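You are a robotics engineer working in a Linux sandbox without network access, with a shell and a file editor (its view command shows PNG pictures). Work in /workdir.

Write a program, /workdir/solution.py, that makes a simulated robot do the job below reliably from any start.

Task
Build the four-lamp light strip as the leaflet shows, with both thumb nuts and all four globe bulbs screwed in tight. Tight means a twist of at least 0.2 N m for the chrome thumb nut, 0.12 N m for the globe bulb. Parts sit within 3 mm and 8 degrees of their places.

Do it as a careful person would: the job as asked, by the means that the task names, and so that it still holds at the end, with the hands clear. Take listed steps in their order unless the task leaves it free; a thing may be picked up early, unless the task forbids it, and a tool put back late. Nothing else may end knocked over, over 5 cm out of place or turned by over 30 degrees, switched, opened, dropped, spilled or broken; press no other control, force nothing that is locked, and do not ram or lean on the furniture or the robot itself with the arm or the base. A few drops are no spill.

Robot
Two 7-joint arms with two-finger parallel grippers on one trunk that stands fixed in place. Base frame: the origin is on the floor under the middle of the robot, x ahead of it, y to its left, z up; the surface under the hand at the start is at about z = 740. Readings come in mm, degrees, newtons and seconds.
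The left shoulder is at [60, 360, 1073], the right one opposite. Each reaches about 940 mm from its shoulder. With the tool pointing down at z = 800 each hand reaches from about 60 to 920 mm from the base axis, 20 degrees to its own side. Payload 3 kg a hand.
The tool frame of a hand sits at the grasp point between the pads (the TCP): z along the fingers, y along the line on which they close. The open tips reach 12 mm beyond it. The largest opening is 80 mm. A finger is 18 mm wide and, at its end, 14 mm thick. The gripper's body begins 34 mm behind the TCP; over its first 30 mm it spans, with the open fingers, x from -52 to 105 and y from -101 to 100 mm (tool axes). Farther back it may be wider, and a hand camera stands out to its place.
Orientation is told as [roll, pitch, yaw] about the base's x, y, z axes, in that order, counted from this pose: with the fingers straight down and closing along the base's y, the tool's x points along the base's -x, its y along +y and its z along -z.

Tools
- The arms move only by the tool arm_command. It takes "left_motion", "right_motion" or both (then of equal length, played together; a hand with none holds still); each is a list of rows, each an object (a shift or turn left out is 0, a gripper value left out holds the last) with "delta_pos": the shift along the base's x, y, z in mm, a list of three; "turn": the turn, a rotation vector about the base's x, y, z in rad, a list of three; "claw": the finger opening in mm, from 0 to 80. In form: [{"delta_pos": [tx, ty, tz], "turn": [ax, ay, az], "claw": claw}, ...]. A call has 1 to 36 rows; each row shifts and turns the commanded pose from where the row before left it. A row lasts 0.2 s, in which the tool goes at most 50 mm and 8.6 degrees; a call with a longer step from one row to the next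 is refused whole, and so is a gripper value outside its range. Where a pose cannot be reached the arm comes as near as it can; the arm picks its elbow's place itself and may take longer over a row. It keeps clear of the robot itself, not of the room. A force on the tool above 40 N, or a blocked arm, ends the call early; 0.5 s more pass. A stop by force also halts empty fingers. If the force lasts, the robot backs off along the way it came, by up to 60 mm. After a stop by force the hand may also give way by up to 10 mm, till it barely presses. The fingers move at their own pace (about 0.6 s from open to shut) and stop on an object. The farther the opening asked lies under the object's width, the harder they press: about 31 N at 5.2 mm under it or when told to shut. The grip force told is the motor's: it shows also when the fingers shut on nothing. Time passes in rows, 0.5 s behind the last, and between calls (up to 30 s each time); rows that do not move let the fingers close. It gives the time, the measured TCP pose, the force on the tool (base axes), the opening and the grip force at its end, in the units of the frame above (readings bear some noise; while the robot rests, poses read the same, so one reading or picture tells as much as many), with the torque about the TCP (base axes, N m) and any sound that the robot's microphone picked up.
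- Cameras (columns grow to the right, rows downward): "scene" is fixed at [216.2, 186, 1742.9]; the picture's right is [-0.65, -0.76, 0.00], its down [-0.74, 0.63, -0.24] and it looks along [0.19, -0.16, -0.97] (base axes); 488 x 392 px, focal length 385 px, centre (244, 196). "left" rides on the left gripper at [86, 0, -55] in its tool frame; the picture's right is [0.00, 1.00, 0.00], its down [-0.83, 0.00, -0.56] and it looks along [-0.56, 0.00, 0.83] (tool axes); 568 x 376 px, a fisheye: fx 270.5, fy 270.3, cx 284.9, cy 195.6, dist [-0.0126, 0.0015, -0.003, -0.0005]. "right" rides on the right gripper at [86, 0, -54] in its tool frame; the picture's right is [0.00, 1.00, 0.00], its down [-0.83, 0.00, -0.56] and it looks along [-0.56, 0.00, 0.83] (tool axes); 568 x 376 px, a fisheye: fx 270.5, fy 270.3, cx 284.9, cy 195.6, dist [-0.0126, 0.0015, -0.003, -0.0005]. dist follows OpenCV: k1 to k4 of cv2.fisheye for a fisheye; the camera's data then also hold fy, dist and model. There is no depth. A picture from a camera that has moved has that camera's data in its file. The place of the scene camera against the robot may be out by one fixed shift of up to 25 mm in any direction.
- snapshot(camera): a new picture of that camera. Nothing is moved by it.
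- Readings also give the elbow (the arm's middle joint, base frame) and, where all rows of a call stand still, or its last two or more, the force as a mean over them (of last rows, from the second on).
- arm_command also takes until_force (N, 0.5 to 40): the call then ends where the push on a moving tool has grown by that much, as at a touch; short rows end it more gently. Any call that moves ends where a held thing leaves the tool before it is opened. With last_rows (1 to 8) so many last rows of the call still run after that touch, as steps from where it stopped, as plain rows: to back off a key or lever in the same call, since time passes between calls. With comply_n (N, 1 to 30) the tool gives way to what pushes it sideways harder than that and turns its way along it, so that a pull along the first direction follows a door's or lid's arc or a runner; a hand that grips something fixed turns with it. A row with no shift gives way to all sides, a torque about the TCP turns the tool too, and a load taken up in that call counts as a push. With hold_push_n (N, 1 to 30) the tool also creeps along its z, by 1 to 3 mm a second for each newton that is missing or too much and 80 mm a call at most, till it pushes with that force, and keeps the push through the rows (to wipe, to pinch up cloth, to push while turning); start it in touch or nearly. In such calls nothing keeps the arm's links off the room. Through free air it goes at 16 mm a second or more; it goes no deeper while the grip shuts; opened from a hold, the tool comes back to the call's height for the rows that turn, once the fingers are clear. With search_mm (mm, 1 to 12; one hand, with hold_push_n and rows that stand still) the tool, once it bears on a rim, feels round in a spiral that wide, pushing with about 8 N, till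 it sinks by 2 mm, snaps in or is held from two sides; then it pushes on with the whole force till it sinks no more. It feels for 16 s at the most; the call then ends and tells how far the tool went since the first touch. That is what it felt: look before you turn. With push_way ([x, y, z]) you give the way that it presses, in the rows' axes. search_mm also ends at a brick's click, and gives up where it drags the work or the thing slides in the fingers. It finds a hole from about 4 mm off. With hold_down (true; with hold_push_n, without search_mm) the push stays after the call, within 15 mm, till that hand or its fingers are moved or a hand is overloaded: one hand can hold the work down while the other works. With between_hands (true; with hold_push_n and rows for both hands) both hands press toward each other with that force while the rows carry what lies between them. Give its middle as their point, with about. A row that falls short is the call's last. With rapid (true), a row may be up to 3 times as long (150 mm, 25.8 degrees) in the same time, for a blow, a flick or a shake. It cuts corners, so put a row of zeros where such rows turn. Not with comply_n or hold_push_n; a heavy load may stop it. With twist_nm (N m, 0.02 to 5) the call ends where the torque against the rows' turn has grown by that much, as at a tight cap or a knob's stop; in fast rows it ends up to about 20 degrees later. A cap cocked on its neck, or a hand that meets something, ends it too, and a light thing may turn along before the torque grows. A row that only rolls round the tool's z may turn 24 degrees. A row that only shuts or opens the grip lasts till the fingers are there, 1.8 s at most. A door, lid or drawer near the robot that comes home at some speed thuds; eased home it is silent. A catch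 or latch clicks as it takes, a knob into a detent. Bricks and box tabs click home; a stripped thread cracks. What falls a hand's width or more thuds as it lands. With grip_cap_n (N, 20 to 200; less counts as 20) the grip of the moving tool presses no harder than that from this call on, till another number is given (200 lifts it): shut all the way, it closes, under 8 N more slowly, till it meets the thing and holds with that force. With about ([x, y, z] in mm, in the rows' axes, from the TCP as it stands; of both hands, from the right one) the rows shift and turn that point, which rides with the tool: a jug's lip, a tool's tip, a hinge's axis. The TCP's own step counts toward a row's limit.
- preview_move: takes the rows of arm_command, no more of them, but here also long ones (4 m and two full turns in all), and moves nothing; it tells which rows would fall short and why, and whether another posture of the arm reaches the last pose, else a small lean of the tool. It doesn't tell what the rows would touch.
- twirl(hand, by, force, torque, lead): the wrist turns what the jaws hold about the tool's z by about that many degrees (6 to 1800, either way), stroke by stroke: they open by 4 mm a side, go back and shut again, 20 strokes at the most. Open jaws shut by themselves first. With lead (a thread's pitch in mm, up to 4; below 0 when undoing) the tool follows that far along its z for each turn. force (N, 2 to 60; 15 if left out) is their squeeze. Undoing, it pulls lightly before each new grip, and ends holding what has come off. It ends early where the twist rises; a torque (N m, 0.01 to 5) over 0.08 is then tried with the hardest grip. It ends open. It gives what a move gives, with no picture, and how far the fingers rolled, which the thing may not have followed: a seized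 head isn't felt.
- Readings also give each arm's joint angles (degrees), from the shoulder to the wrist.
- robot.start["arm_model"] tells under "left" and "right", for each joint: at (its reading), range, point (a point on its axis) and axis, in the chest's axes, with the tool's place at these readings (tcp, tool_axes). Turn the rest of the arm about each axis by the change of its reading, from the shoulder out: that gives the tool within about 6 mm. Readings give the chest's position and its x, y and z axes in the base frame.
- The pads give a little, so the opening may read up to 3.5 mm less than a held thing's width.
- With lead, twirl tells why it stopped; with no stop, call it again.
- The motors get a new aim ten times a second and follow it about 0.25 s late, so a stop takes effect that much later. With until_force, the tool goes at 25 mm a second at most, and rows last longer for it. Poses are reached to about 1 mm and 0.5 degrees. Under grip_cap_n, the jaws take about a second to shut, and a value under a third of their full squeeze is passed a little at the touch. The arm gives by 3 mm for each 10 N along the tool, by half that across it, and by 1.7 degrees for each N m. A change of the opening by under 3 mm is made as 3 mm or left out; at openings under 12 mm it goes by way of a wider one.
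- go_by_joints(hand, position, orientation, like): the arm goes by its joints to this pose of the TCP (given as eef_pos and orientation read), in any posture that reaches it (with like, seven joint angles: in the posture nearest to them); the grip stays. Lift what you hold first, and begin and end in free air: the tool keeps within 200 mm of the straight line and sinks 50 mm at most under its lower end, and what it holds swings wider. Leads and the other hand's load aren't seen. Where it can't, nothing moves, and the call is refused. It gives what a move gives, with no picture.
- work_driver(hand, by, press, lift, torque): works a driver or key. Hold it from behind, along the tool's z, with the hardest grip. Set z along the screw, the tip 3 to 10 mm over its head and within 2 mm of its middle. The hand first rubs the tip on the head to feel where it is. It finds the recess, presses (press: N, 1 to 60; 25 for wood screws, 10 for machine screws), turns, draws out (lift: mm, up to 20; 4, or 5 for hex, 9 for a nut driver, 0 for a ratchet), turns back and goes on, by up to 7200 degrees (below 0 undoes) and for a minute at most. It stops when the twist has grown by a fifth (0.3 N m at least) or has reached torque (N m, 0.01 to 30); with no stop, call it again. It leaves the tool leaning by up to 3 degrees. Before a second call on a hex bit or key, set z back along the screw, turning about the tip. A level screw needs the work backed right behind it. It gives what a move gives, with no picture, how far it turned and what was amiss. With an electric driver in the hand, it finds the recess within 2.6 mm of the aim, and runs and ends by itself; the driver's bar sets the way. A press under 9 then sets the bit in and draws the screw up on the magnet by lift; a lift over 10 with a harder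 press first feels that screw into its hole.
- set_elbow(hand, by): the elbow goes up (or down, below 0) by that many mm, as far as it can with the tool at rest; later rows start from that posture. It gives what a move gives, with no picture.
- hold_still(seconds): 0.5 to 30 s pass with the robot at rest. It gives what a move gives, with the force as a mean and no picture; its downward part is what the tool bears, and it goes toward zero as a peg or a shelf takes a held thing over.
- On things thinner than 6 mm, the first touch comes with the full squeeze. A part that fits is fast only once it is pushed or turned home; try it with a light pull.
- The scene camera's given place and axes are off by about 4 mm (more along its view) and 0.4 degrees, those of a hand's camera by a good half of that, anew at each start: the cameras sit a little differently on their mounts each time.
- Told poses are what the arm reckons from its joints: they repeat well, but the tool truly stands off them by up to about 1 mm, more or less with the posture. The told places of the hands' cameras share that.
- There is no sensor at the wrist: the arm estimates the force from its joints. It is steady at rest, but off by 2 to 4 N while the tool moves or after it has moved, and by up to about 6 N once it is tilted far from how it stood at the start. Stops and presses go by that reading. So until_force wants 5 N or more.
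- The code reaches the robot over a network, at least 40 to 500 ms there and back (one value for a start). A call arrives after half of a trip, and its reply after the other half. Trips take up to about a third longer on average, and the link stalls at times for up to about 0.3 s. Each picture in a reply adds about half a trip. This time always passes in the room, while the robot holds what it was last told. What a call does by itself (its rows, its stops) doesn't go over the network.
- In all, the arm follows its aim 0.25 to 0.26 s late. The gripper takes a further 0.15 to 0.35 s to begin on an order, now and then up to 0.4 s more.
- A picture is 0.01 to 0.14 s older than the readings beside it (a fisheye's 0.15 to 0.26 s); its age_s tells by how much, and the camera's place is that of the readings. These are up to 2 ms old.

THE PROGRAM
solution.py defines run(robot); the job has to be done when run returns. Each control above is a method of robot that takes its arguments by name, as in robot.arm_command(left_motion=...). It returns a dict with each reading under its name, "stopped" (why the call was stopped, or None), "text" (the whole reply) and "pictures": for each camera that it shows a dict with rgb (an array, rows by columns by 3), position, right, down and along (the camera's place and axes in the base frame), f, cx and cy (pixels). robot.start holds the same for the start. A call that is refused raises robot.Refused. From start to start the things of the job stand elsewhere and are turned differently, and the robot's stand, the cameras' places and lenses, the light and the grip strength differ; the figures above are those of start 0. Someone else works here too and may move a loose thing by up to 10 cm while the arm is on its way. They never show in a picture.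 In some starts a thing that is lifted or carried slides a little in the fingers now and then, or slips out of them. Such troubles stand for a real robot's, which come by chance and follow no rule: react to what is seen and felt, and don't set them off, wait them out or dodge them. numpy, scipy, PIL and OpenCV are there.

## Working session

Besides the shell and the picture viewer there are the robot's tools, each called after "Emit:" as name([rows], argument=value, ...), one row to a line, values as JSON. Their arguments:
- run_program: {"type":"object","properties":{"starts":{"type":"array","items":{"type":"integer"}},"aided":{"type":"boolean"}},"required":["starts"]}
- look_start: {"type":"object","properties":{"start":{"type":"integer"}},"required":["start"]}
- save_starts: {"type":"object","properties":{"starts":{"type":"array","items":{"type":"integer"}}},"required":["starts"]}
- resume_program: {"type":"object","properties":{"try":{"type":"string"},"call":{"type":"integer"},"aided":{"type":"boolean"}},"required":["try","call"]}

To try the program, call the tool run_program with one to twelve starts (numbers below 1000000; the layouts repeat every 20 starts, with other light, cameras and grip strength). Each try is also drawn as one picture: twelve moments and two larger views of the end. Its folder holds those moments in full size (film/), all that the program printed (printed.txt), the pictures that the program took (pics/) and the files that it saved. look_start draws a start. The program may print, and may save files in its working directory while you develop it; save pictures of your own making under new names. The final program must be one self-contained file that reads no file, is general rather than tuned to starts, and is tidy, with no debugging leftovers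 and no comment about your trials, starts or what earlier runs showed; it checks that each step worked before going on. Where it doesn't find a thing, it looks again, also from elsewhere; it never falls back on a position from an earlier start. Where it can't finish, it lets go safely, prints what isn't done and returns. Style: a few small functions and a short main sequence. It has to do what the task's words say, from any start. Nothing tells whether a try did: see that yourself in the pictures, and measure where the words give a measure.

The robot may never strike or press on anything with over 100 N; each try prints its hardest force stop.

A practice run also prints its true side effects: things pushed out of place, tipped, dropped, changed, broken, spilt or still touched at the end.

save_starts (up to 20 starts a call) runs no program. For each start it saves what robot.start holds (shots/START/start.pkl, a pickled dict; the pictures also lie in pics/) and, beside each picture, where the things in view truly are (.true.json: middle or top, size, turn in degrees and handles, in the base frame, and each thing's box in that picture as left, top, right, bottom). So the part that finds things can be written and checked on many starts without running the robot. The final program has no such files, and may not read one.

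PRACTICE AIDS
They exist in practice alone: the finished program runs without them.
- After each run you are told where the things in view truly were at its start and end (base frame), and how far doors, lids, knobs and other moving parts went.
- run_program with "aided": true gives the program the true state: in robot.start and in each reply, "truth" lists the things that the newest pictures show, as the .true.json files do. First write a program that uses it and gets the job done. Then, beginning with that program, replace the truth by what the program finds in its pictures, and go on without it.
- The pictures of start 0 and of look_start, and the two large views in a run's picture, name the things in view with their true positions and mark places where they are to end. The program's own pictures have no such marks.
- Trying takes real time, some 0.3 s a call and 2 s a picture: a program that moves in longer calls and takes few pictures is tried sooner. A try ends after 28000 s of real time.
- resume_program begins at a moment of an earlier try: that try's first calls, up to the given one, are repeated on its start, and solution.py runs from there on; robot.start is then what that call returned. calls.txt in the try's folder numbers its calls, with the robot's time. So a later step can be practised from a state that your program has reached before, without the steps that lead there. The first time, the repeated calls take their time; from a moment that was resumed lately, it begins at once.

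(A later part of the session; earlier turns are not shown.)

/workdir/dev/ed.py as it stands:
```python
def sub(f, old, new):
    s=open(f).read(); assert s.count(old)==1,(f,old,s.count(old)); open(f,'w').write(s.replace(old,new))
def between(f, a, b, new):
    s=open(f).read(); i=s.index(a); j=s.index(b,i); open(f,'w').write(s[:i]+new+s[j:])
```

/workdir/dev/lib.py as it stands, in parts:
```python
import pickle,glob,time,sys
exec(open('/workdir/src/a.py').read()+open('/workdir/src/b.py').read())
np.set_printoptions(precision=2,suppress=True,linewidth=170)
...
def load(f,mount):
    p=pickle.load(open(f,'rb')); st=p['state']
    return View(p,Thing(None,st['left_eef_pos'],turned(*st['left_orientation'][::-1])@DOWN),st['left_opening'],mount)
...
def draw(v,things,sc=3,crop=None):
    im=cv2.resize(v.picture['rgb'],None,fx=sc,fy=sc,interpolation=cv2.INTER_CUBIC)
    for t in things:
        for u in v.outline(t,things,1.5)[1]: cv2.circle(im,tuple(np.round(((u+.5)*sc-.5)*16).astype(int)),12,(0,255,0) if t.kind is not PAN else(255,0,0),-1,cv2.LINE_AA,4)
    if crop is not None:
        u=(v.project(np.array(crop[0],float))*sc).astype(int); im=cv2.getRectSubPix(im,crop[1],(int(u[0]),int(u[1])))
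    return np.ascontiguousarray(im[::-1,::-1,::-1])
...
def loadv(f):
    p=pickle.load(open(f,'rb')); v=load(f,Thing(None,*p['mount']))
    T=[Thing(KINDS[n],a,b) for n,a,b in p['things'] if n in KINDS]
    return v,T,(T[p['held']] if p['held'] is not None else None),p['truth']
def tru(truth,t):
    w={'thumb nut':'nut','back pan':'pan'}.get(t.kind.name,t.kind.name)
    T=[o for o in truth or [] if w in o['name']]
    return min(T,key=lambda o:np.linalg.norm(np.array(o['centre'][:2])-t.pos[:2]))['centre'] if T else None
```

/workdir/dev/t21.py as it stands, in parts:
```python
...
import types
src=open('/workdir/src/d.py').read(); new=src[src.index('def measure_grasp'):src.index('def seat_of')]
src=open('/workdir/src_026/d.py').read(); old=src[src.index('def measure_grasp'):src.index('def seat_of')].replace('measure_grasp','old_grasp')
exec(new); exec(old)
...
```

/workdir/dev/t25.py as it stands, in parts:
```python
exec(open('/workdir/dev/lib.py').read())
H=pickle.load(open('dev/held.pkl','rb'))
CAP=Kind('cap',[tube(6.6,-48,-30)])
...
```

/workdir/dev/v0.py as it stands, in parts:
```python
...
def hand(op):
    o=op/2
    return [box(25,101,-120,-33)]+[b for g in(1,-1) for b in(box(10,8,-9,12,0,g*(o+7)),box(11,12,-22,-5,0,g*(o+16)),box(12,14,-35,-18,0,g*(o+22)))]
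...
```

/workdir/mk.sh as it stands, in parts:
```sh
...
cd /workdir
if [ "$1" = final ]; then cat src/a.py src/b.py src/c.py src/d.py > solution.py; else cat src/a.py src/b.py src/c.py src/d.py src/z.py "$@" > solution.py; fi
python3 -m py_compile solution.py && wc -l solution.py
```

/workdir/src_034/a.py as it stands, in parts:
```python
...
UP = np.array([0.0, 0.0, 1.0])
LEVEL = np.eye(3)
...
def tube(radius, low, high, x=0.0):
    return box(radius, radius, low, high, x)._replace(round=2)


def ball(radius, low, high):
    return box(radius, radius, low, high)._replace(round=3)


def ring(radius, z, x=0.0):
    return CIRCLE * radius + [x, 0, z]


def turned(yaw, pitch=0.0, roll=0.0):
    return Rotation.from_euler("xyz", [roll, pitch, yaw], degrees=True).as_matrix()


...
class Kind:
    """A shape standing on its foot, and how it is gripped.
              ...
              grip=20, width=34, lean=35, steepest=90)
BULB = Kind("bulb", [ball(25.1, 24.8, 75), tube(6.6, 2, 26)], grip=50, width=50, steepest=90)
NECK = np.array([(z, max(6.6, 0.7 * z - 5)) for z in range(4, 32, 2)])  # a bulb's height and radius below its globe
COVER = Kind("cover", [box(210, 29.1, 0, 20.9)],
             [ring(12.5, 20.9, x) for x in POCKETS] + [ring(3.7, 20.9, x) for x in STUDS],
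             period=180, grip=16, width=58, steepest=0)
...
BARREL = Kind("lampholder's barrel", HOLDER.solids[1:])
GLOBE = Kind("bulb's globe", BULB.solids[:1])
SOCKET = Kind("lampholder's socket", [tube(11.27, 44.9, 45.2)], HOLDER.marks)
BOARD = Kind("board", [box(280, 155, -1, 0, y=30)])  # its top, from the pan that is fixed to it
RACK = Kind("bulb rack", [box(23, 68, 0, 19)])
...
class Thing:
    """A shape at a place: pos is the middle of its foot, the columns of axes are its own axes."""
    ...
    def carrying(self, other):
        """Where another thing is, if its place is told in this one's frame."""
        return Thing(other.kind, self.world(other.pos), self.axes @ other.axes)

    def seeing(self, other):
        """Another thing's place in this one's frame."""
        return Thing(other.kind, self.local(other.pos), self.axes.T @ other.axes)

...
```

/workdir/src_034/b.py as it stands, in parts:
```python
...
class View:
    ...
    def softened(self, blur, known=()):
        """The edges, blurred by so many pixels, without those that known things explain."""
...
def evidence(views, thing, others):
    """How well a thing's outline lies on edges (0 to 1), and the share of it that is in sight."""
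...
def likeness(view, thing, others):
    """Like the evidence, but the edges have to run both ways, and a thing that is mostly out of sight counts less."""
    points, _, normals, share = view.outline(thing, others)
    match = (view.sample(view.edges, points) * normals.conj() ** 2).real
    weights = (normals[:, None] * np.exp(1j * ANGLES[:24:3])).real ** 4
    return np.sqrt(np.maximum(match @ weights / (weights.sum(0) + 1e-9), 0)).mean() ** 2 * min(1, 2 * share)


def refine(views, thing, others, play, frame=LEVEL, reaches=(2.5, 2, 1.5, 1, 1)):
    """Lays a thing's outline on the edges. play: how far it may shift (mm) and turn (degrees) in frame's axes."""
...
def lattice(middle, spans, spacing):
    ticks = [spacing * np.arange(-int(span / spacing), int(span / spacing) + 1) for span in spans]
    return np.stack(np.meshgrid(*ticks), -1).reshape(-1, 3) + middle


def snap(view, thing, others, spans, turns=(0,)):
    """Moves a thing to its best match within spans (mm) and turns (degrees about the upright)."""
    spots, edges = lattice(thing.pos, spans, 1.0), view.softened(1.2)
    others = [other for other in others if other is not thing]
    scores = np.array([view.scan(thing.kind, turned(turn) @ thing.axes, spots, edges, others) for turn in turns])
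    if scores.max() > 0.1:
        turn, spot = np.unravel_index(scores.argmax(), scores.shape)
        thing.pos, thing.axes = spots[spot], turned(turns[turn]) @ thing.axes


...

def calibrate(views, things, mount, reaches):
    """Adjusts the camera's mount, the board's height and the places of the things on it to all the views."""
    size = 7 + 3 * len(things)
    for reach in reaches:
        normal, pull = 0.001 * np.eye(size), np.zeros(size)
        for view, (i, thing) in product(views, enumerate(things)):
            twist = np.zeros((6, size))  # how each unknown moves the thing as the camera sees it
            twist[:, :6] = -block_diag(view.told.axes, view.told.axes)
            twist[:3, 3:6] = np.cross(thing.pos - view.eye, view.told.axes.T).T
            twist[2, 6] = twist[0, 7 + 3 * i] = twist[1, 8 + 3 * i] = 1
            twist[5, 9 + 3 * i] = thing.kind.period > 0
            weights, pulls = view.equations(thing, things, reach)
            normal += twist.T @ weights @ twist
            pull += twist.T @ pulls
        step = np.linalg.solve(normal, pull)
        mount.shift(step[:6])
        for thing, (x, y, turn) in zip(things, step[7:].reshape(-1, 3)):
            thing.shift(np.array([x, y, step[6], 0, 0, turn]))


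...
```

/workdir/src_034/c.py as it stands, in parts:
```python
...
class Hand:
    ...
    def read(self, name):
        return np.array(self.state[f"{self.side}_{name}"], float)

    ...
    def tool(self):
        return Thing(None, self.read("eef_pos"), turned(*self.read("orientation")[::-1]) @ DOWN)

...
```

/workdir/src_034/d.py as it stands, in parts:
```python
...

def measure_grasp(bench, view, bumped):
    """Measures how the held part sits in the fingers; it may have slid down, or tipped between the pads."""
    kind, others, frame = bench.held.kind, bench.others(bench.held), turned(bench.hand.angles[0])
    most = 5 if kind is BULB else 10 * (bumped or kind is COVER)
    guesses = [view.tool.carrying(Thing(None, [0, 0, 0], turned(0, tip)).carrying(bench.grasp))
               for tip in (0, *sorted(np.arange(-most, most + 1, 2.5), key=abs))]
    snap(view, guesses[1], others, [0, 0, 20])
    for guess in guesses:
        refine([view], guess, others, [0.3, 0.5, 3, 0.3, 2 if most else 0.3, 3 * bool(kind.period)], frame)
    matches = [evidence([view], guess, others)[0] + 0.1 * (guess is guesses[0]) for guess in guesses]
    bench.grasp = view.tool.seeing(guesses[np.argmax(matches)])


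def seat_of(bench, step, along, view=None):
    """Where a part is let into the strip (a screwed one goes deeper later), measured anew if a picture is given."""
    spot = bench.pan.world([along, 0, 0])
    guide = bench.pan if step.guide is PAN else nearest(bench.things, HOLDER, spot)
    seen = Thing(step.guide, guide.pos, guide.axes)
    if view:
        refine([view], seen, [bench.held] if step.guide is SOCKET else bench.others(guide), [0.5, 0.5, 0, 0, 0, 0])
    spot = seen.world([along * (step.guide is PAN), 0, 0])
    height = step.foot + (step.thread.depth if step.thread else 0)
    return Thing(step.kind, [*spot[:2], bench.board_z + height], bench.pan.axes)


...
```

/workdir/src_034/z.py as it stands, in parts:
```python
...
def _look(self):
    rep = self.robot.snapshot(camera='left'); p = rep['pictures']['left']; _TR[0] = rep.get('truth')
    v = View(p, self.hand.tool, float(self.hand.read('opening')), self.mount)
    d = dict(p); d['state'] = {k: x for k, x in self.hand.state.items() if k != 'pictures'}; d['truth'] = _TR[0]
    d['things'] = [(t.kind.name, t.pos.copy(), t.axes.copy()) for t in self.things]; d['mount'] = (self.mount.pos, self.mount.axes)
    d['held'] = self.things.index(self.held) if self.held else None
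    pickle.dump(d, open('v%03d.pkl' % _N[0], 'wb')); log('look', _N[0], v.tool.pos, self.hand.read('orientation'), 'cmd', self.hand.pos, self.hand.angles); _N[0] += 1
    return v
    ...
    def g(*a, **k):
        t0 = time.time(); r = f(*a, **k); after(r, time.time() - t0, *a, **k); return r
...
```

View /workdir/m.png

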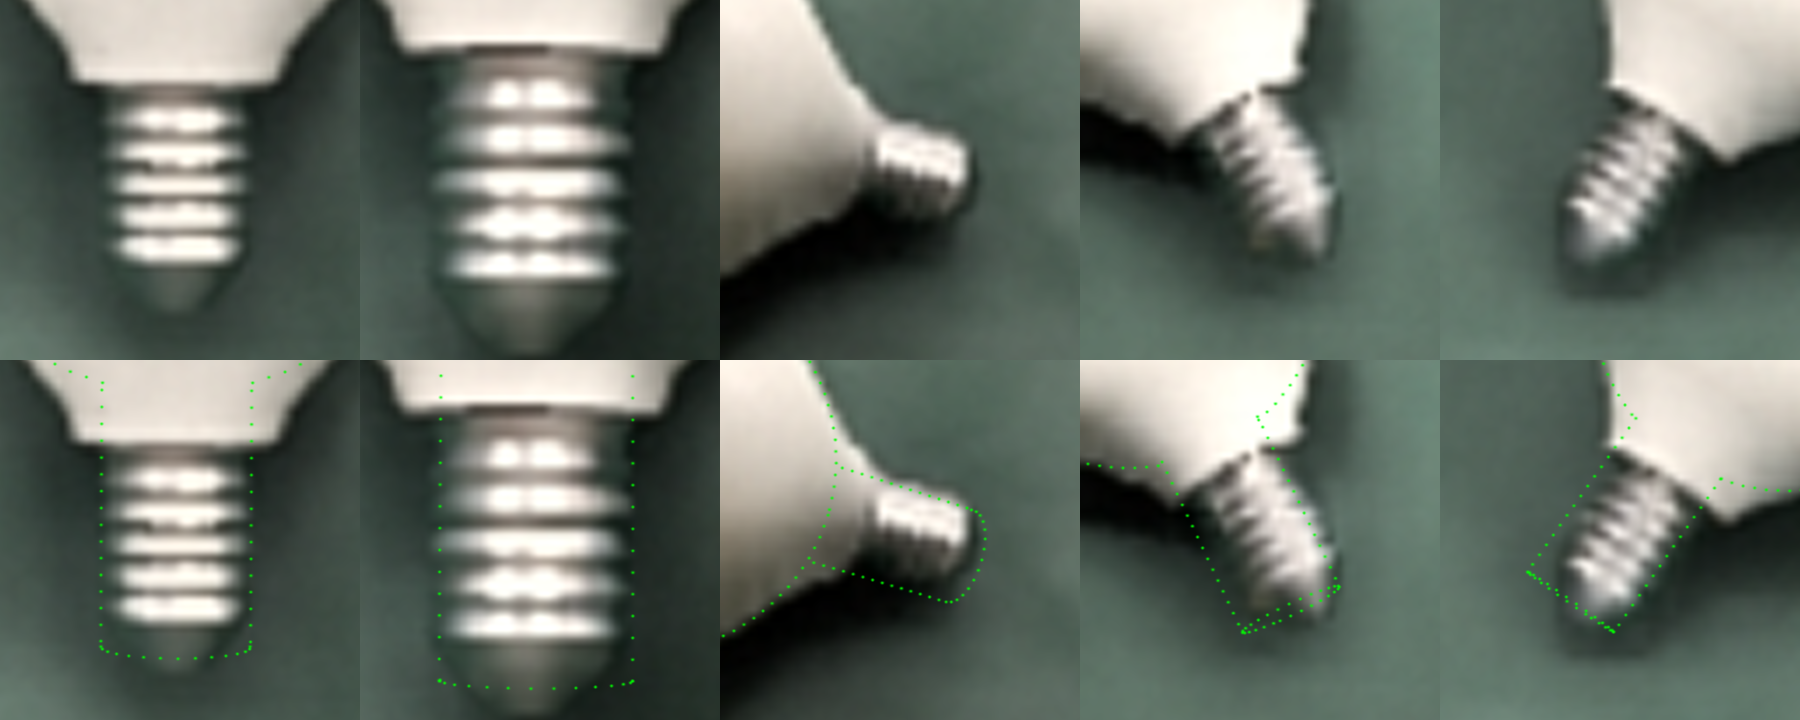

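```bash
cd /workdir && cat dev/ed.py && cat > /tmp/e1.py <<'E'
exec(open('/workdir/dev/ed.py').read())
sub('src/a.py','tube(6.6, 2, 26)], grip=50','tube(6.6, 5, 26)], grip=50')
sub('src/a.py','''GLOBE = Kind("bulb's globe", BULB.solids[:1])
''','''GLOBE = Kind("bulb's globe", BULB.solids[:1])
CAP = Kind("bulb's cap", [tube(6.6, -45, -30)])  # from the middle of the globe
''')
sub('src/b.py','''def snap(view, thing, others, spans, turns=(0,)):
    """Moves a thing to its best match within spans (mm) and turns (degrees about the upright)."""
    spots, edges = lattice(thing.pos, spans, 1.0), view.softened(1.2)
''','''def snap(view, thing, others, spans, turns=(0,), frame=LEVEL):
    """Moves a thing to its best match within spans (mm in frame's axes) and turns (degrees about the upright)."""
    spots, edges = thing.pos + lattice(0, spans, 1.0) @ frame.T, view.softened(1.2)
''')
sub('src/b.py','''def calibrate(views''','''def follow_cap(view, bulb):
    """Turns a bulb about its globe till its cap lies where a picture shows it."""
    centre, globe = bulb.grasp_point, Thing(GLOBE, bulb.pos, bulb.axes)
    caps = [Thing(CAP, centre, turned(0, *tips) @ bulb.axes) for tips in product(range(-15, 16, 5), repeat=2)]
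    for cap in caps:
        refine([view], cap, [globe], [0, 0, 0, 4, 4, 0], reaches=(3, 2, 1.5, 1))
    bulb.axes = max(caps, key=lambda cap: likeness(view, cap, [globe])).axes
    bulb.pos = centre - BULB.grip * bulb.axes[:, 2]


def calibrate(views''')
between('src/d.py','def measure_grasp','def seat_of','''def measure_grasp(bench, view, bumped):
    """Measures how the held part sits in the fingers; it may have slid, or tipped between the pads."""
    kind, others, frame = bench.held.kind, bench.others(bench.held), turned(bench.hand.angles[0])
    spin, tips = 3 * bool(kind.period), kind is COVER or (bumped and kind is not BULB)
    known = view.tool.carrying(bench.grasp)
    refine([view], known, others, [0.3, 0.5, 3, 0.3, 2 if tips else 0.3, spin], frame)
    guesses = [view.tool.carrying(Thing(None, 8 * UP, turned(0, tip)).carrying(bench.grasp))
               for tip in (np.arange(-10, 11, 2.5) if tips else [0])]
    for guess in guesses:
        snap(view, guess, others, [6, 0, 11], frame=frame)
        refine([view], guess, others, [2, 0.5, 3, 0.3, 2 if tips else 0.3, spin], frame)
    trust = 0.03 if bumped else 0.1
    seen = max([known, *guesses], key=lambda guess: evidence([view], guess, others)[0] + trust * (guess is known))
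    if kind is BULB and bumped:
        follow_cap(view, seen)
    bench.grasp = view.tool.seeing(seen)


''')
E
python3 /tmp/e1.py && cat > dev/t26.py <<'E'
exec(open('/workdir/dev/lib.py').read())
import types,collections
src=open('/workdir/src/d.py').read(); new=src[src.index('def measure_grasp'):src.index('def seat_of')]
src=open('/workdir/src_034/d.py').read(); old=src[src.index('def measure_grasp'):src.index('def seat_of')].replace('measure_grasp','old_grasp')
exec(new); exec(old)
H=pickle.load(open('dev/held.pkl','rb')); kinds=sys.argv[1].split(','); rng=np.random.default_rng(0)
def go(fn,v,T,h,g,bumped):
    b=types.SimpleNamespace(held=h,others=lambda t:[o for o in T if o is not t],grasp=g,hand=types.SimpleNamespace(angles=[v.tool.yaw-180]))
    fn(b,v,bumped); return b.grasp
res=collections.defaultdict(list)
for f,k,first,last in H:
    if not first or k not in kinds: continue
    v,T,h,truth=loadv(f); g0=v.tool.seeing(h); t0=time.time()
    o=go(old_grasp,v,T,h,g0,False); n=go(measure_grasp,v,T,h,g0,False); nb=go(measure_grasp,v,T,h,n,True)
    p=Thing(None,[rng.choice([-3.5,-2,2,3.5]),0,-rng.uniform(0,10)]).carrying(n)
    p1=go(measure_grasp,v,T,h,p,False); p2=go(measure_grasp,v,T,h,p1,True)
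    e=lambda g:np.linalg.norm((g.pos-n.pos)[:2])
    row=[e(o),e(nb),e(p1),e(p2)]
    if last: res[k].append(row)
    if not last or max(row[0],row[1],row[3])>1: print(f[5:],k,'OK ' if last else 'BAD','new',n.pos,'%.1f'%(180-n.tilt),'old',o.pos-n.pos,'bumped',nb.pos-n.pos,'%.1f'%(180-nb.tilt),'pert',p1.pos-n.pos,p2.pos-n.pos,'%.1fs'%(time.time()-t0),flush=True)
for k,r in res.items(): print(k,len(r),'median',np.median(r,0),'90%',np.percentile(r,90,axis=0),'max',np.max(r,0))
E
(python3 dev/t26.py 'lampholder,spacer' > /tmp/o1 2>&1 &  python3 dev/t26.py 'thumb nut,sleeve,cover' > /tmp/o2 2>&1; wait); cat /tmp/o1 /tmp/o2
```

```text
def sub(f, old, new):
    s=open(f).read(); assert s.count(old)==1,(f,old,s.count(old)); open(f,'w').write(s.replace(old,new))
def between(f, a, b, new):
    s=open(f).read(); i=s.index(a); j=s.index(b,i); open(f,'w').write(s[:i]+new+s[j:])
021_start0/v010.pkl lampholder OK  new [ 0.11  0.16 35.47] 0.2 old [0. 0. 0.] bumped [-1.25  0.11  1.25] 1.4 pert [-0.81  0.09  0.58] [-0.82  0.09  0.48] 0.7s
021_start0/v022.pkl lampholder OK  new [ 0.23 -0.51 35.4 ] 0.1 old [0. 0. 0.] bumped [-1.17 -0.12  1.2 ] 1.0 pert [-1.05 -0.16  0.79] [-1.05 -0.2   0.74] 0.7s
021_start1/v010.pkl lampholder OK  new [ 0.07 -0.02 36.09] 0.4 old [0. 0. 0.] bumped [-1.2   0.16  1.34] 3.3 pert [-0.92  0.11  0.66] [-0.93  0.15  0.39] 0.7s
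021_start1/v014.pkl lampholder OK  new [-0.71  0.23 35.42] 0.1 old [0. 0. 0.] bumped [-0.08  0.06 -0.13] 0.7 pert [-1.18  0.02  0.89] [-1.14  0.05  0.65] 0.7s
021_start1/v022.pkl lampholder OK  new [ 0.86  0.21 35.07] 0.1 old [0. 0. 0.] bumped [-1.01  0.01  0.53] 0.2 pert [-1.04  0.03  0.66] [-1.03  0.01  0.58] 0.7s
021_start4/v014.pkl lampholder OK  new [ 0.35  0.2  35.55] 0.3 old [0. 0. 0.] bumped [-0.98  0.05  0.59] 0.6 pert [-1.91  0.16  1.12] [-1.82  0.15  1.13] 0.6s
021_start5/v010.pkl lampholder OK  new [ 0.5   0.04 35.9 ] 0.2 old [0. 0. 0.] bumped [-0.94  0.08  0.62] 0.1 pert [-1.04  0.08  0.75] [-1.03  0.1   0.7 ] 0.7s
021_start5/v035.pkl spacer OK  new [ 0.39  0.06 17.4 ] 0.1 old [0. 0. 0.] bumped [0.01 0.05 0.  ] 0.2 pert [ 1.99  0.03 -1.4 ] [ 1.96  0.03 -1.3 ] 0.5s
022_start0/v010.pkl lampholder BAD new [ 0.69  0.1  34.82] 0.1 old [0. 0. 0.] bumped [-0.52  0.01  1.42] 4.7 pert [-1.08  0.06  0.81] [-1.05  0.08  0.74] 0.7s
022_start0/v031.pkl spacer OK  new [-0.01 -0.03 17.8 ] 0.4 old [0. 0. 0.] bumped [ 0.   -0.02  0.  ] 0.4 pert [ 1.99  0.01 -1.74] [ 1.96  0.   -1.41] 0.5s
022_start1/v014.pkl lampholder OK  new [-0.25  0.19 35.98] 0.1 old [0. 0. 0.] bumped [-1.32  0.05  1.47] 3.2 pert [-1.02  0.07  0.77] [-1.01  0.11  0.54] 0.7s
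022_start15/v030.pkl spacer OK  new [-0.36  0.06 17.35] 0.2 old [0. 0. 0.] bumped [ 0.01  0.07 -0.02] 0.3 pert [ 1.98  0.06 -1.41] [ 1.95  0.12 -1.37] 0.5s
022_start15/v034.pkl spacer OK  new [ 0.26  0.09 18.36] 0.2 old [0. 0. 0.] bumped [0.   0.09 0.01] 0.2 pert [-1.98 -0.    0.99] [-1.95  0.05  1.31] 0.5s
024_start2/v015.pkl lampholder OK  new [ 0.1   0.05 34.88] 0.3 old [0. 0. 0.] bumped [-0.84  0.12  0.99] 3.0 pert [-1.31  0.08  0.96] [-1.3   0.11  0.77] 0.7s
024_start2/v033.pkl lampholder OK  new [ 0.39 -0.34 34.83] 0.0 old [0. 0. 0.] bumped [-1.44 -0.02  1.24] 2.9 pert [-1.29 -0.08  0.8 ] [-1.29 -0.09  0.67] 0.7s
024_start2/v042.pkl lampholder OK  new [-0.84 -0.03 35.65] 0.1 old [0. 0. 0.] bumped [-0.9  -0.1   0.91] 1.8 pert [-1.2  -0.1   0.74] [-1.18 -0.11  0.77] 0.7s
025_start2/v042.pkl lampholder OK  new [-1.22 -0.23 35.66] 0.3 old [0. 0. 0.] bumped [-1.2  -0.07  0.67] 0.3 pert [-1.2  -0.06  0.77] [-1.2  -0.08  0.65] 0.7s
025_start3/v015.pkl lampholder OK  new [ 0.13  0.08 35.96] 0.1 old [0. 0. 0.] bumped [-0.06  0.01  0.1 ] 0.3 pert [-1.1   0.    0.66] [-1.01  0.    0.2 ] 0.7s
025_start3/v029.pkl lampholder OK  new [-0.25  0.09 35.99] 0.1 old [0. 0. 0.] bumped [-1.64  0.09  0.94] 0.1 pert [-1.57  0.09  0.89] [-1.57  0.11  0.89] 0.7s
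025_start3/v052.pkl lampholder OK  new [ 0.69  0.37 35.24] 0.1 old [0. 0. 0.] bumped [-1.03  0.22  1.14] 2.5 pert [-0.79  0.12  0.53] [-0.84  0.31  1.34] 0.7s
025_start3/v061.pkl spacer OK  new [-0.25  0.04 17.31] 0.1 old [0. 0. 0.] bumped [ 0.    0.02 -0.  ] 0.2 pert [-1.62 -0.01  1.1 ] [-1.59 -0.01  1.06] 0.5s
026_start3/v010.pkl lampholder OK  new [-0.37  0.08 36.36] 0.2 old [0. 0. 0.] bumped [-1.34  0.21  1.16] 2.8 pert [-1.6   0.19  0.91] [-1.59  0.23  0.77] 0.7s
026_start3/v014.pkl lampholder OK  new [-0.44  0.25 35.5 ] 0.1 old [0. 0. 0.] bumped [-1.15  0.12  0.32] 1.8 pert [-1.24  0.09  0.86] [-1.22  0.13  0.68] 0.7s
027_start7/v010.pkl lampholder OK  new [ 0.16  0.11 36.11] 0.0 old [0. 0. 0.] bumped [-1.01  0.1   0.16] 1.9 pert [-1.27  0.08  0.99] [-1.25  0.11  0.76] 0.7s
035_start24/v026.pkl spacer OK  new [ 0.04  0.16 18.05] 0.1 old [0. 0. 0.] bumped [0.01 0.1  0.01] 0.1 pert [ 3.48  0.   -2.08] [ 3.47 -0.03 -2.09] 0.5s
035_start35/v035.pkl spacer OK  new [ 0.37 -0.1  16.76] 0.0 old [0. 0. 0.] bumped [ 0.02 -0.06 -0.02] 0.1 pert [ 1.02 -0.07 -0.69] [ 1.02 -0.11 -0.7 ] 0.5s
035_start37/v014.pkl lampholder OK  new [-0.24  0.28 39.38] 0.0 old [0. 0. 0.] bumped [-0.73  0.12  1.78] 4.3 pert [-1.    0.13  0.92] [-1.01  0.16  0.95] 0.7s
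035_start37/v026.pkl spacer OK  new [ 0.43  0.11 17.45] 0.3 old [0. 0. 0.] bumped [-0.01  0.11  0.02] 0.3 pert [-1.98  0.1   1.29] [-1.96  0.17  1.31] 0.5s
035_start37/v030.pkl spacer OK  new [-0.01 -0.13 16.87] 0.1 old [0. 0. 0.] bumped [-0.02 -0.1   0.01] 0.0 pert [-2.23 -0.08  1.45] [-2.21 -0.15  1.42] 0.5s
lampholder 70 median [0.   0.1  0.75 0.69] 90% [0.   1.18 1.58 1.21] max [0.58 1.65 1.97 1.83]
spacer 28 median [0.   0.06 0.67 0.61] 90% [0.   0.11 2.06 1.96] max [0.   0.13 3.48 3.47]
022_start0/v043.pkl thumb nut OK  new [ 0.81 -0.05 15.33] 0.1 old [0. 0. 0.] bumped [ 2.1  -0.04 -3.35] 4.9 pert [ 2.   -0.06 -1.87] [ 2.63 -0.08 -3.99] 0.5s
022_start0/v046.pkl thumb nut OK  new [ 0.1   0.1  16.15] 0.3 old [0. 0. 0.] bumped [-0.27 -0.06  2.25] 10.3 pert [ 4.45 -0.14 -3.88] [ 2.9  -0.13 -4.43] 0.5s
022_start1/v034.pkl cover BAD new [-0.1   0.15 16.36] 0.4 old [0. 0. 0.] bumped [-0.08  0.03 -0.01] 0.4 pert [-0.21  0.03  0.  ] [-0.22  0.03 -0.  ] 2.0s
022_start1/v039.pkl thumb nut OK  new [ 3.88 -0.01 11.69] 0.1 old [-3.32 -0.02  3.43] bumped [-0.94  0.03 -0.26] 6.3 pert [ 1.56  0.06 -1.23] [ 0.08  0.14 -0.7 ] 0.5s
022_start1/v042.pkl thumb nut OK  new [-0.23 -0.03 15.53] 0.3 old [0. 0. 0.] bumped [-9.18  0.12  7.4 ] 9.5 pert [ 4.6   0.01 -3.7 ] [ 4.59  0.   -3.73] 0.5s
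022_start15/v042.pkl thumb nut OK  new [ 0.2   0.02 15.84] 0.2 old [0. 0. 0.] bumped [ 2.3  -0.05 -3.63] 5.1 pert [-3.69 -0.09  3.31] [-3.69 -0.13  3.42] 0.5s
022_start15/v045.pkl thumb nut OK  new [-4.33 -0.04 19.66] 0.3 old [ 4.33  0.06 -3.92] bumped [ 3.02  0.17 -1.22] 4.9 pert [ 2.    0.09 -1.82] [ 2.87  0.24 -1.12] 0.5s
022_start15/v064.pkl sleeve OK  new [-0.45 -0.15 19.85] 0.1 old [0. 0. 0.] bumped [ 0.04 -0.02 -0.07] 0.2 pert [ 1.85 -0.03 -1.18] [ 1.75 -0.03 -0.99] 0.6s
022_start17/v038.pkl thumb nut OK  new [-0.62 -0.07 14.66] 0.2 old [0. 0. 0.] bumped [-8.34 -0.03  6.04] 9.9 pert [ 2.    0.02 -2.89] [-5.85  0.04  4.43] 0.5s
022_start17/v041.pkl thumb nut OK  new [-3.42  0.05 18.47] 0.1 old [ 3.15  0.1  -3.17] bumped [-0.    0.06  0.07] 0.6 pert [ 0.51 -0.01 -0.4 ] [-2.07 -0.12  0.96] 0.5s
026_start2/v063.pkl thumb nut OK  new [ 0.63  0.09 15.86] 0.2 old [0. 0. 0.] bumped [-2.41 -0.06  3.03] 2.8 pert [-0.85  0.03  0.76] [-2.3  -0.04  2.93] 0.5s
026_start2/v071.pkl thumb nut OK  new [ 0.35  0.01 15.24] 0.3 old [0. 0. 0.] bumped [ 0.01 -0.01 -0.09] 0.6 pert [-3.96 -0.05  3.48] [-1.67 -0.1   2.79] 0.5s
026_start2/v093.pkl sleeve BAD new [ 0.26  0.21 19.73] 0.1 old [0. 0. 0.] bumped [ 0.02  0.03 -0.03] 0.1 pert [ 0.26  0.04 -0.17] [ 0.26  0.05 -0.16] 0.6s
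026_start3/v064.pkl cover BAD new [-0.65  0.06 17.39] 8.9 old [-1.7  -0.07 -0.27] bumped [-0.04  0.03 -0.01] 8.9 pert [-1.04  0.04 -0.04] [-1.13  0.03 -0.14] 2.1s
026_start3/v086.pkl cover BAD new [-2.28 -0.23 14.91] 2.3 old [ 2.48 -0.    0.  ] bumped [-0.01 -0.03 -0.03] 2.3 pert [-0.03 -0.04 -0.02] [-0.02 -0.03 -0.02] 2.0s
026_start3/v108.pkl cover BAD new [ 3.78  0.12 18.39] 5.4 old [-5.09 -0.23 -3.17] bumped [ 3.67 -0.52 -0.8 ] 8.0 pert [ 6.46  0.04 -1.5 ] [ 6.52  0.03 -1.46] 2.0s
026_start3/v130.pkl cover BAD new [ 0.08  0.35 14.07] 1.1 old [0.28 0.01 0.02] bumped [ 0.02  0.05 -0.02] 1.1 pert [7.67 0.07 0.13] [7.67 0.08 0.12] 2.0s
026_start3/v152.pkl cover BAD new [ 5.24  0.2  17.83] 2.8 old [-4.21 -0.49 -0.95] bumped [0.03 0.03 0.02] 2.8 pert [-1.98  0.14 -4.47] [-1.93  0.15 -4.46] 2.0s
026_start3/v174.pkl cover BAD new [ 0.22 -0.05 18.  ] 2.6 old [0. 0. 0.] bumped [-0.04  0.05  0.02] 2.6 pert [-1.82  0.26 -4.3 ] [-1.82  0.27 -4.3 ] 2.0s
026_start3/v196.pkl cover BAD new [-0.13 -0.12 17.84] 2.3 old [0. 0. 0.] bumped [5.73 0.1  0.09] 2.3 pert [-6.28  0.24 -4.37] [-6.28  0.24 -4.37] 2.0s
026_start3/v218.pkl cover BAD new [-0.08  0.01 17.6 ] 2.5 old [0. 0. 0.] bumped [-0.01  0.06  0.02] 2.5 pert [4.6  0.05 0.07] [4.62 0.05 0.08] 2.0s
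026_start3/v240.pkl cover BAD new [ 1.05 -0.59 17.88] 3.3 old [ 0.05  0.12 -4.41] bumped [-3.28  1.13 -2.72] 3.3 pert [ 7.31  0.52 -3.61] [ 7.3   0.35 -3.92] 2.0s
026_start3/v262.pkl cover BAD new [-0.19  0.42 16.64] 0.4 old [0. 0. 0.] bumped [0.05 0.05 0.04] 0.4 pert [5.16 0.07 0.03] [5.16 0.08 0.03] 2.0s
035_start24/v038.pkl thumb nut OK  new [-5.78 -0.16 20.12] 0.0 old [ 4.92  0.11 -4.33] bumped [-1.25 -0.11  0.1 ] 9.1 pert [-0.47 -0.15  0.33] [-2.19 -0.23  0.8 ] 0.5s
035_start24/v041.pkl thumb nut BAD new [-2.86 -0.02 17.73] 0.1 old [ 3.46  0.05 -3.05] bumped [ 1.08 -0.04 -0.89] 0.5 pert [-0.55  0.    0.45] [ 0.01 -0.03 -0.05] 0.5s
035_start24/v047.pkl sleeve BAD new [ 3.09 -0.07 19.03] 0.0 old [-2.5   0.03  1.53] bumped [ 0.01 -0.03  0.05] 0.3 pert [-0.13 -0.02  0.1 ] [-0.11 -0.03  0.11] 0.6s
035_start24/v057.pkl sleeve BAD new [ 3.49 -0.15 19.42] 0.0 old [-3.78  0.21  2.14] bumped [ 0.01 -0.02  0.03] 0.2 pert [ 0.13 -0.02 -0.09] [ 0.13 -0.03 -0.03] 0.6s
035_start24/v072.pkl sleeve BAD new [-2.46 -0.02 19.68] 0.0 old [ 1.96  0.07 -1.24] bumped [-0.01  0.    0.01] 0.0 pert [-0.06 -0.01  0.04] [-0.06 -0.01  0.04] 0.6s
035_start35/v043.pkl thumb nut BAD new [ 0.25 -0.09 15.17] 0.1 old [0. 0. 0.] bumped [ 2.01 -0.15 -3.24] 4.9 pert [ 3.49 -0.   -2.56] [ 3.09 -0.24 -3.93] 0.5s
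035_start35/v056.pkl thumb nut OK  new [ 4.97 -0.05 11.41] 0.0 old [-4.33  0.05  4.24] bumped [-0.37 -0.08 -0.22] 4.4 pert [ 0.72 -0.05 -0.48] [-0.54 -0.11 -0.09] 0.5s
035_start37/v038.pkl thumb nut OK  new [ 0.62  0.04 15.49] 0.1 old [0. 0. 0.] bumped [ 1.36 -0.03 -3.07] 6.7 pert [-5.49  0.01  4.64] [-14.15   0.09   4.69] 0.5s
035_start37/v041.pkl thumb nut OK  new [-0.28 -0.01 14.76] 0.1 old [0. 0. 0.] bumped [ 2.78 -0.09 -3.3 ] 3.2 pert [ 3.76  0.   -3.82] [ 2.65 -0.08 -3.19] 0.5s
cover 27 median [0.   0.05 0.11 0.09] 90% [0.   0.1  0.34 0.29] max [0.49 0.47 1.95 0.47]
thumb nut 14 median [0.   1.73 2.   2.64] 90% [4.33 6.74 4.55 5.47] max [ 4.92  9.18  5.49 14.15]
sleeve 24 median [0.   0.05 0.34 0.34] 90% [0.   0.08 0.7  0.71] max [0.   0.09 1.85 1.75]
```

```bash
cd /workdir && python3 - <<'E'
exec(open('/workdir/dev/lib.py').read())
H=pickle.load(open('dev/held.pkl','rb'))
ims=[]
for f,k,first,last in H:
    if k!='thumb nut' or not first: continue
    v,T,h,truth=loadv(f); print(f,last,v.opening)
    ims.append(draw(v,[h],3,(h.middle,(300,300))))
while len(ims)%6: ims.append(ims[0]*0)
cv2.imwrite('m.png',np.vstack([np.hstack(ims[i:i+6]) for i in range(0,len(ims),6)]))
E
grep -A28 'look 41 ' runs/035_start24/log.txt | grep -v follow | cut -c1-150; grep -A50 'look 43 ' runs/035_start35/log.txt | grep -E 'lower|grasp|inserted' | cut -c1-120
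```

```text
runs/022_start0/v043.pkl True 23.2
runs/022_start0/v046.pkl True 23.2
runs/022_start1/v039.pkl True 23.4
runs/022_start1/v042.pkl True 23.4
runs/022_start15/v042.pkl True 23.2
runs/022_start15/v045.pkl True 23.2
runs/022_start17/v038.pkl True 22.8
runs/022_start17/v041.pkl True 22.8
runs/026_start2/v063.pkl True 24.1
runs/026_start2/v071.pkl True 24.1
runs/035_start24/v038.pkl True 22.6
runs/035_start24/v041.pkl False 22.6
runs/035_start35/v043.pkl False 23.4
runs/035_start35/v056.pkl True 23.4
runs/035_start37/v038.pkl True 23.4
runs/035_start37/v041.pkl True 22.6
 510.6 look 41 [487.6 155.5 820.7] [ 0.1 -0.2  0. ] cmd [487.55 155.37 820.82] [ 0.14 -0.14  0.04]
 510.6   grasp [ 0.6   0.03 14.68] axis [ -0.11   0.01 -57.3 ] thumb nut [487.05 155.55 806.01] yaw 29.73 tilt 0.1 [0.27 0.59] 
 510.6   seat thumb nut [486.98 155.71 783.3 ] yaw 90.04 tilt 0.0
 514.6   lower 795.5 False [487.9 155.2 804.6] F [ 0.9 -0.5  0.2] stopped in row 5 (left hand): the force on the tool changed by as much as was asked;
 515.9   lower 795.5 False [487.7 155.3 804.5] F [ 0.3 -0.5 -0.7] stopped in row 3 (left hand): the force on the tool changed by as much as was asked;
 517.9 look 42 [487.4 155.6 821. ] [ 0.1 -0.2  0.5] cmd [487.56 155.68 820.99] [ 0.31 -0.11  0.01]
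 517.9   grasp [ 0.58  0.06 14.52] axis [ -0.38   0.01 -57.3 ] thumb nut [486.87 155.68 806.48] yaw 30.23 tilt 0.2 [0.31 0.59] 
 517.9   seat thumb nut [487.22 155.59 783.3 ] yaw 90.08 tilt 0.0
 521.9   lower 795.3 False [488.7 154.7 804.4] F [ 0.5 -0.6 -1.4] stopped in row 5 (left hand): the force on the tool changed by as much as was asked;
 523.3   lower 795.3 False [488.3 154.9 804.4] F [ 1.  -1.1 -1.5] stopped in row 3 (left hand): the force on the tool changed by as much as was asked;
 525.3 look 43 [488.7 155.3 820.7] [ 0.1 -0.2  0.5] cmd [488.4  155.53 820.82] [ 0.34 -0.38  0.01]
 525.3   grasp [ 0.56  0.03 15.07] axis [ -0.52   0.01 -57.3 ] thumb nut [488.19 155.35 805.63] yaw 30.23 tilt 0.3 [0.39 0.59] 
 525.3   seat thumb nut [487.04 155.54 783.3 ] yaw 90.07 tilt 0.0
 529.5   lower 795.9 True [487.2 155.7 797. ] F [ 2.  -0.4  2.7] 
 529.5   inserted True
 529.5 DONE thumb nut 105.0 real 71s
 594.4   twirl (1160.0, False) [485.5 155.8 793.3] [-0.2  0.1 99.9] [-260.1    0.1   -0.2] fingers rolled: 1160.0 | strokes: 7
 675.1   twirl (1033.0, True) [484.8 155.4 794.7] [   0.2   -0.8 -138.6] [-138.6   -0.8    0.2] fingers rolled: 1033.0 | strokes: 8 | stopped: the twi
 697.2   nip True
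 699.5 TIGHT real 314s
 699.5   joints [ -25.7   18.5   47.6  141.4  -29.    28.8 -125.5] 
 707.2 look 44 [487.   -1.8 854.4] [0.1 0.  0.3] cmd [486.87  -1.71 854.34] [0.12 0.   0.04]
 707.2   sight lampholder [487.16  -2.02 754.3 ] yaw -0.08 tilt 0.0 
 711.9 look 45 [400.  -53.9 838.8] [ 0.  0. 30.] cmd [399.49 -54.22 838.68] [30.  0.  0.]
 328.2   grasp [ 0.25 -0.09 15.17] axis [ -0.09  -0.01 -57.3 ] thumb nut [485.07 -57.16 807.13] yaw -30.13 tilt 0.1 [0.2
 331.7   lower 796.1 False [485.7 -57.2 805.9] F [1.2 1.6 0.3] stopped in row 5 (left hand): the force on the tool chang
 332.9   lower 796.1 False [485.6 -56.8 805.8] F [0.7 2.1 0.6] stopped in row 3 (left hand): the force on the tool chang
 334.5   grasp [ 2.87 -0.07 15.44] axis [-10.33  -0.01 -56.36] thumb nut [482.56 -56.54 806.06] yaw -30.52 tilt 10.3 mid
 338.1   lower 796.6 False [485.8 -56.8 806.6] F [-0.9  0.5  1.1] stopped in row 5 (left hand): the force on the tool ch
 339.3   lower 796.6 False [485.7 -56.7 806.6] F [-0.7  0.2  1. ] stopped in row 3 (left hand): the force on the tool ch
 341.0   grasp [ 2.88 -0.08 15.56] axis [-10.42  -0.   -56.34] thumb nut [485.85 -55.95 806.38] yaw -30.32 tilt 0.2 [0.4
 344.6   lower 796.8 False [484.7 -56.8 806.3] F [-0.3  2.1  0.8] stopped in row 5 (left hand): the force on the tool ch
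 345.8   lower 796.8 False [484.7 -56.8 806.2] F [0.1 1.8 0.6] stopped in row 3 (left hand): the force on the tool chang
 347.6   grasp [ 2.76 -0.06 14.99] axis [-10.5    0.   -56.33] thumb nut [484.36 -56.63 806.96] yaw -30.32 tilt 0.3 [0.4
 351.3   lower 796.2 False [484.9 -56.  806.3] F [-1.1  1.8  1.3] stopped in row 5 (left hand): the force on the tool ch
 352.5   lower 796.2 False [485.  -56.  806.3] F [-1.2  2.1  1.9] stopped in row 3 (left hand): the force on the tool ch
 354.1   grasp [ 2.76 -0.02 15.  ] axis [-10.59   0.01 -56.31] thumb nut [485.2  -55.8  806.15] yaw -30.32 tilt 0.2 [0.4
 357.6   lower 796.2 False [484.8 -57.  806.3] F [-2.1  0.4  0.8] stopped in row 5 (left hand): the force on the tool ch
 358.8   lower 796.2 False [484.8 -57.  806.3] F [-2.3  0.5  0.7] stopped in row 3 (left hand): the force on the tool ch
 360.4   grasp [ 2.82 -0.05 15.31] axis [-10.56   0.01 -56.32] thumb nut [485.1  -57.03 806.13] yaw -30.32 tilt 0.2 [0.4
 364.0   lower 796.5 False [486.  -55.1 806.5] F [-1.7  0.9  0.5] stopped in row 5 (left hand): the force on the tool ch
 365.2   lower 796.5 False [486.  -55.1 806.5] F [-1.6  0.7  0.4] stopped in row 3 (left hand): the force on the tool ch
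 366.8   grasp [ 2.75 -0.11 15.04] axis [-10.6    0.01 -56.31] thumb nut [486.01 -55.58 806.31] yaw -30.32 tilt 0.2 [0.4
 370.4   lower 796.2 False [484.  -57.3 805.8] F [-0.1  1.8  1.1] stopped in row 5 (left hand): the force on the tool ch
 371.6   lower 796.2 False [483.9 -57.3 805.8] F [0.  1.3 0.9] stopped in row 3 (left hand): the force on the tool chang
 373.3   grasp [ 2.75 -0.07 15.01] axis [-10.79   0.01 -56.27] thumb nut [484.11 -57.25 806.34] yaw -30.32 tilt 0.1 [0.4
 376.9   lower 796.2 False [485.8 -58.1 806.2] F [-1.4  0.7 -0.7] stopped in row 5 (left hand): the force on the tool ch
 378.1   lower 796.2 False [485.7 -57.8 806.2] F [-1.2  1.  -0.4] stopped in row 3 (left hand): the force on the tool ch
 379.8   grasp [ 2.76 -0.12 15.13] axis [-10.87   0.01 -56.26] thumb nut [486.22 -57.1  806.12] yaw -30.32 tilt 0.2 [0.4
```

View /workdir/m.png

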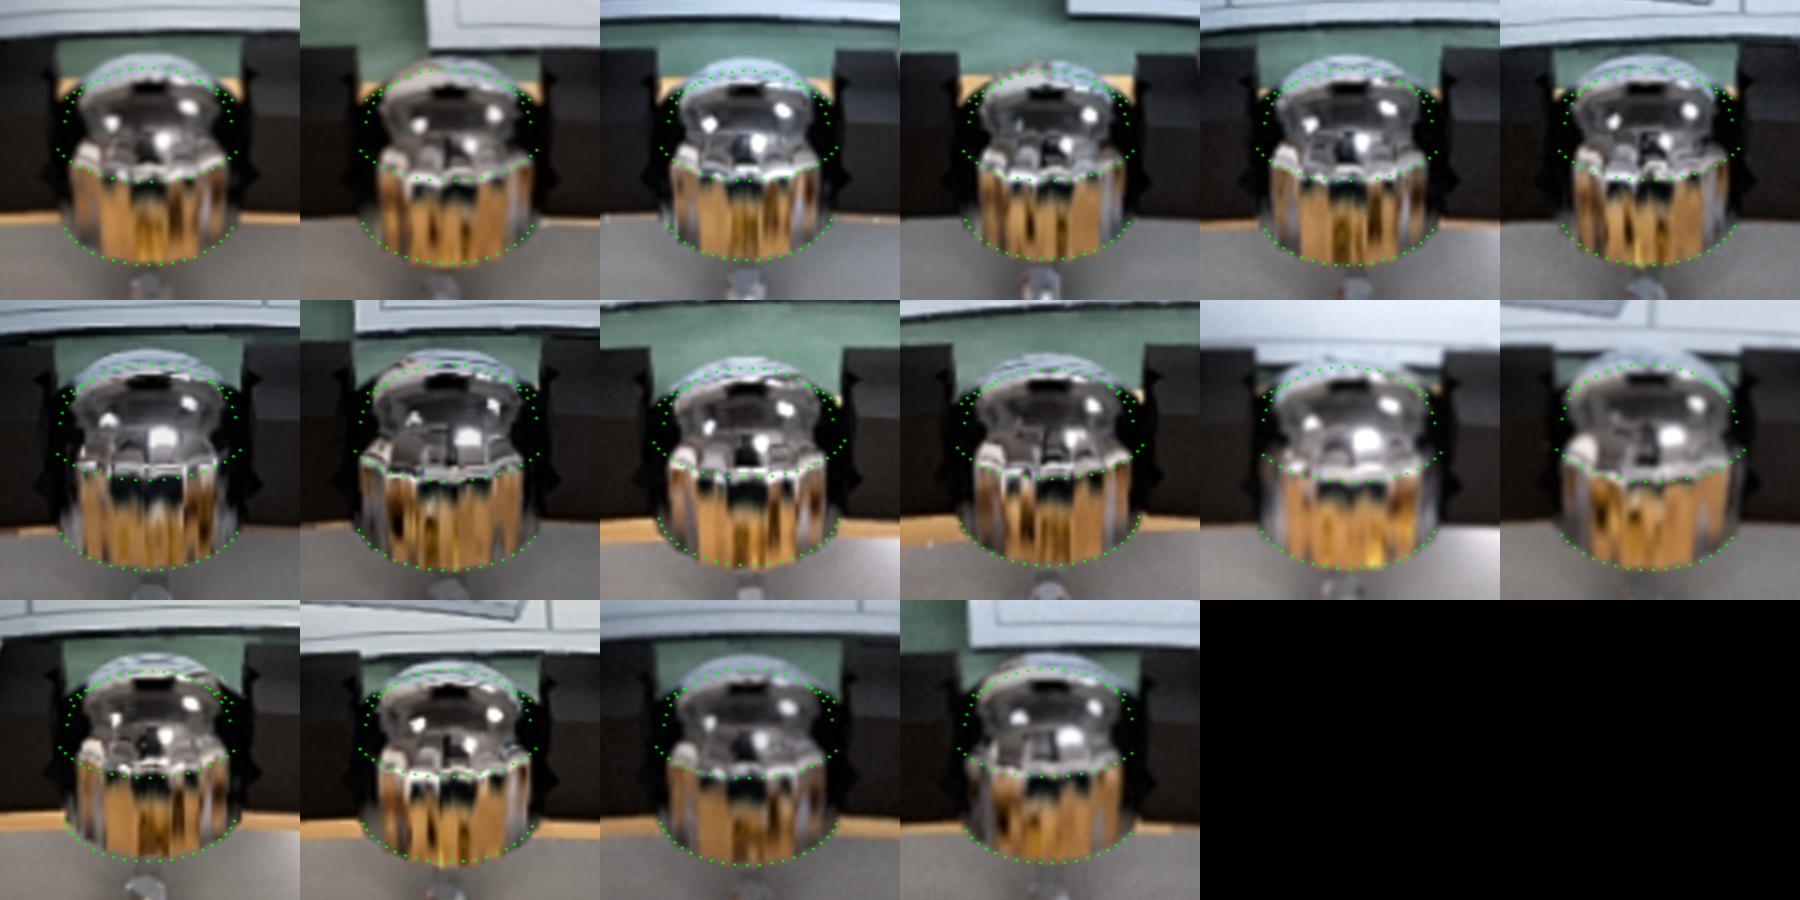

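```bash
cd /workdir && cat > dev/t27.py <<'E'
exec(open('/workdir/dev/lib.py').read())
H=pickle.load(open('dev/held.pkl','rb'))
inh=[];ont=[]
for f,k,first,last in H:
    if k!='thumb nut' or not first or not last: continue
    v,T,h,truth=loadv(f); inh.append((v,h,[t for t in T if t is not h])); i=T.index(h)
    for d in (1,2):
        g=f[:-7]+'%03d.pkl'%(int(f[-7:-4])-d); v,T,_,truth=loadv(g)
        ont.append((v,T[i],[t for t in T if t is not T[i]],tru(truth,T[i]),d))
def test(*sol):
    K=Kind('n',list(sol),[ring(3.4,0)],grip=15); a=[];b=[];dz=[];dx={1:[],2:[]}
    for v,h,o in inh:
        t=Thing(K,h.pos,h.axes); refine([v],t,o,[.3,.5,3,0,0,0]); a.append(evidence([v],t,o)[0]); dz.append(t.pos[2]-h.pos[2])
    for v,h,o,tr,d in ont:
        t=Thing(K,h.pos,h.axes); refine([v],t,o,[1,1,0,0,0,0]); b.append(evidence([v],t,o)[0]); dx[d].append((t.pos-h.pos)@v.tool.axes[:,0])
    return 'hand %.3f dz %.2f±%.2f table %.3f dx near %.2f±%.2f far %.2f±%.2f'%(np.mean(a),np.mean(dz),np.std(dz),np.mean(b),np.mean(dx[1]),np.std(dx[1]),np.mean(dx[2]),np.std(dx[2]))
print('now',test(tube(12,0,13.2),ball(10.3,7,18.5)))
for r,lo,hi in [(10.3,7,20),(11,7,19),(11,7,20),(11,9,19),(11,10,20),(10.3,10,20),(11.5,7,19),(11.5,9,20),(11.5,5,20),(10.3,6,21),(11,12,19)]:
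    print(r,lo,hi,test(tube(12,0,13.2),ball(r,lo,hi)),flush=True)
E
python3 dev/t27.py; python3 - <<'E'
import json,glob
f=sorted(glob.glob('/workdir/shots/0/pics/*scene*.true.json'))[0]
for o in json.load(open(f)) if isinstance(json.load(open(f)),list) else json.load(open(f))['things']:
    if 'nut' in str(o.get('name')): print(o)
E
```

```text
now hand 0.251 dz -0.10±0.33 table 0.517 dx near 0.13±0.12 far 0.32±0.21
10.3 7 20 hand 0.304 dz 0.08±0.34 table 0.494 dx near 0.06±0.25 far 0.36±0.36
11 7 19 hand 0.298 dz -0.03±0.32 table 0.492 dx near 0.03±0.33 far 0.34±0.40
11 7 20 hand 0.392 dz 0.02±0.32 table 0.474 dx near 0.16±0.13 far 0.28±0.25
11 9 19 hand 0.312 dz -0.06±0.34 table 0.468 dx near 0.10±0.16 far 0.28±0.27
11 10 20 hand 0.346 dz -0.20±0.29 table 0.438 dx near 0.44±0.14 far 0.46±0.22
10.3 10 20 hand 0.322 dz -0.03±0.30 table 0.436 dx near 0.21±0.09 far 0.33±0.28
11.5 7 19 hand 0.335 dz -0.09±0.32 table 0.479 dx near 0.05±0.20 far 0.27±0.25
11.5 9 20 hand 0.388 dz -0.21±0.31 table 0.454 dx near 0.35±0.13 far 0.48±0.20
11.5 5 20 hand 0.396 dz 0.01±0.32 table 0.479 dx near 0.14±0.13 far 0.27±0.25
10.3 6 21 hand 0.374 dz -0.08±0.29 table 0.494 dx near 0.17±0.12 far 0.39±0.38
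11 12 19 hand 0.297 dz -0.19±0.31 table 0.416 dx near 0.36±0.11 far 0.44±0.21
{'name': 'chrome thumb nut', 'centre': [397.0, 85.0, 761.0], 'size': [25.0, 25.0, 19.0], 'yaw': -90.0, 'tilt': 0, 'foot_top_z': [752.0, 771.0], 'box': [223, 210, 233, 221]}
{'name': 'chrome thumb nut', 'centre': [397.0, 15.0, 761.0], 'size': [25.0, 25.0, 19.0], 'yaw': -90.0, 'tilt': 0, 'foot_top_z': [752.0, 771.0], 'box': [243, 193, 253, 204]}
```

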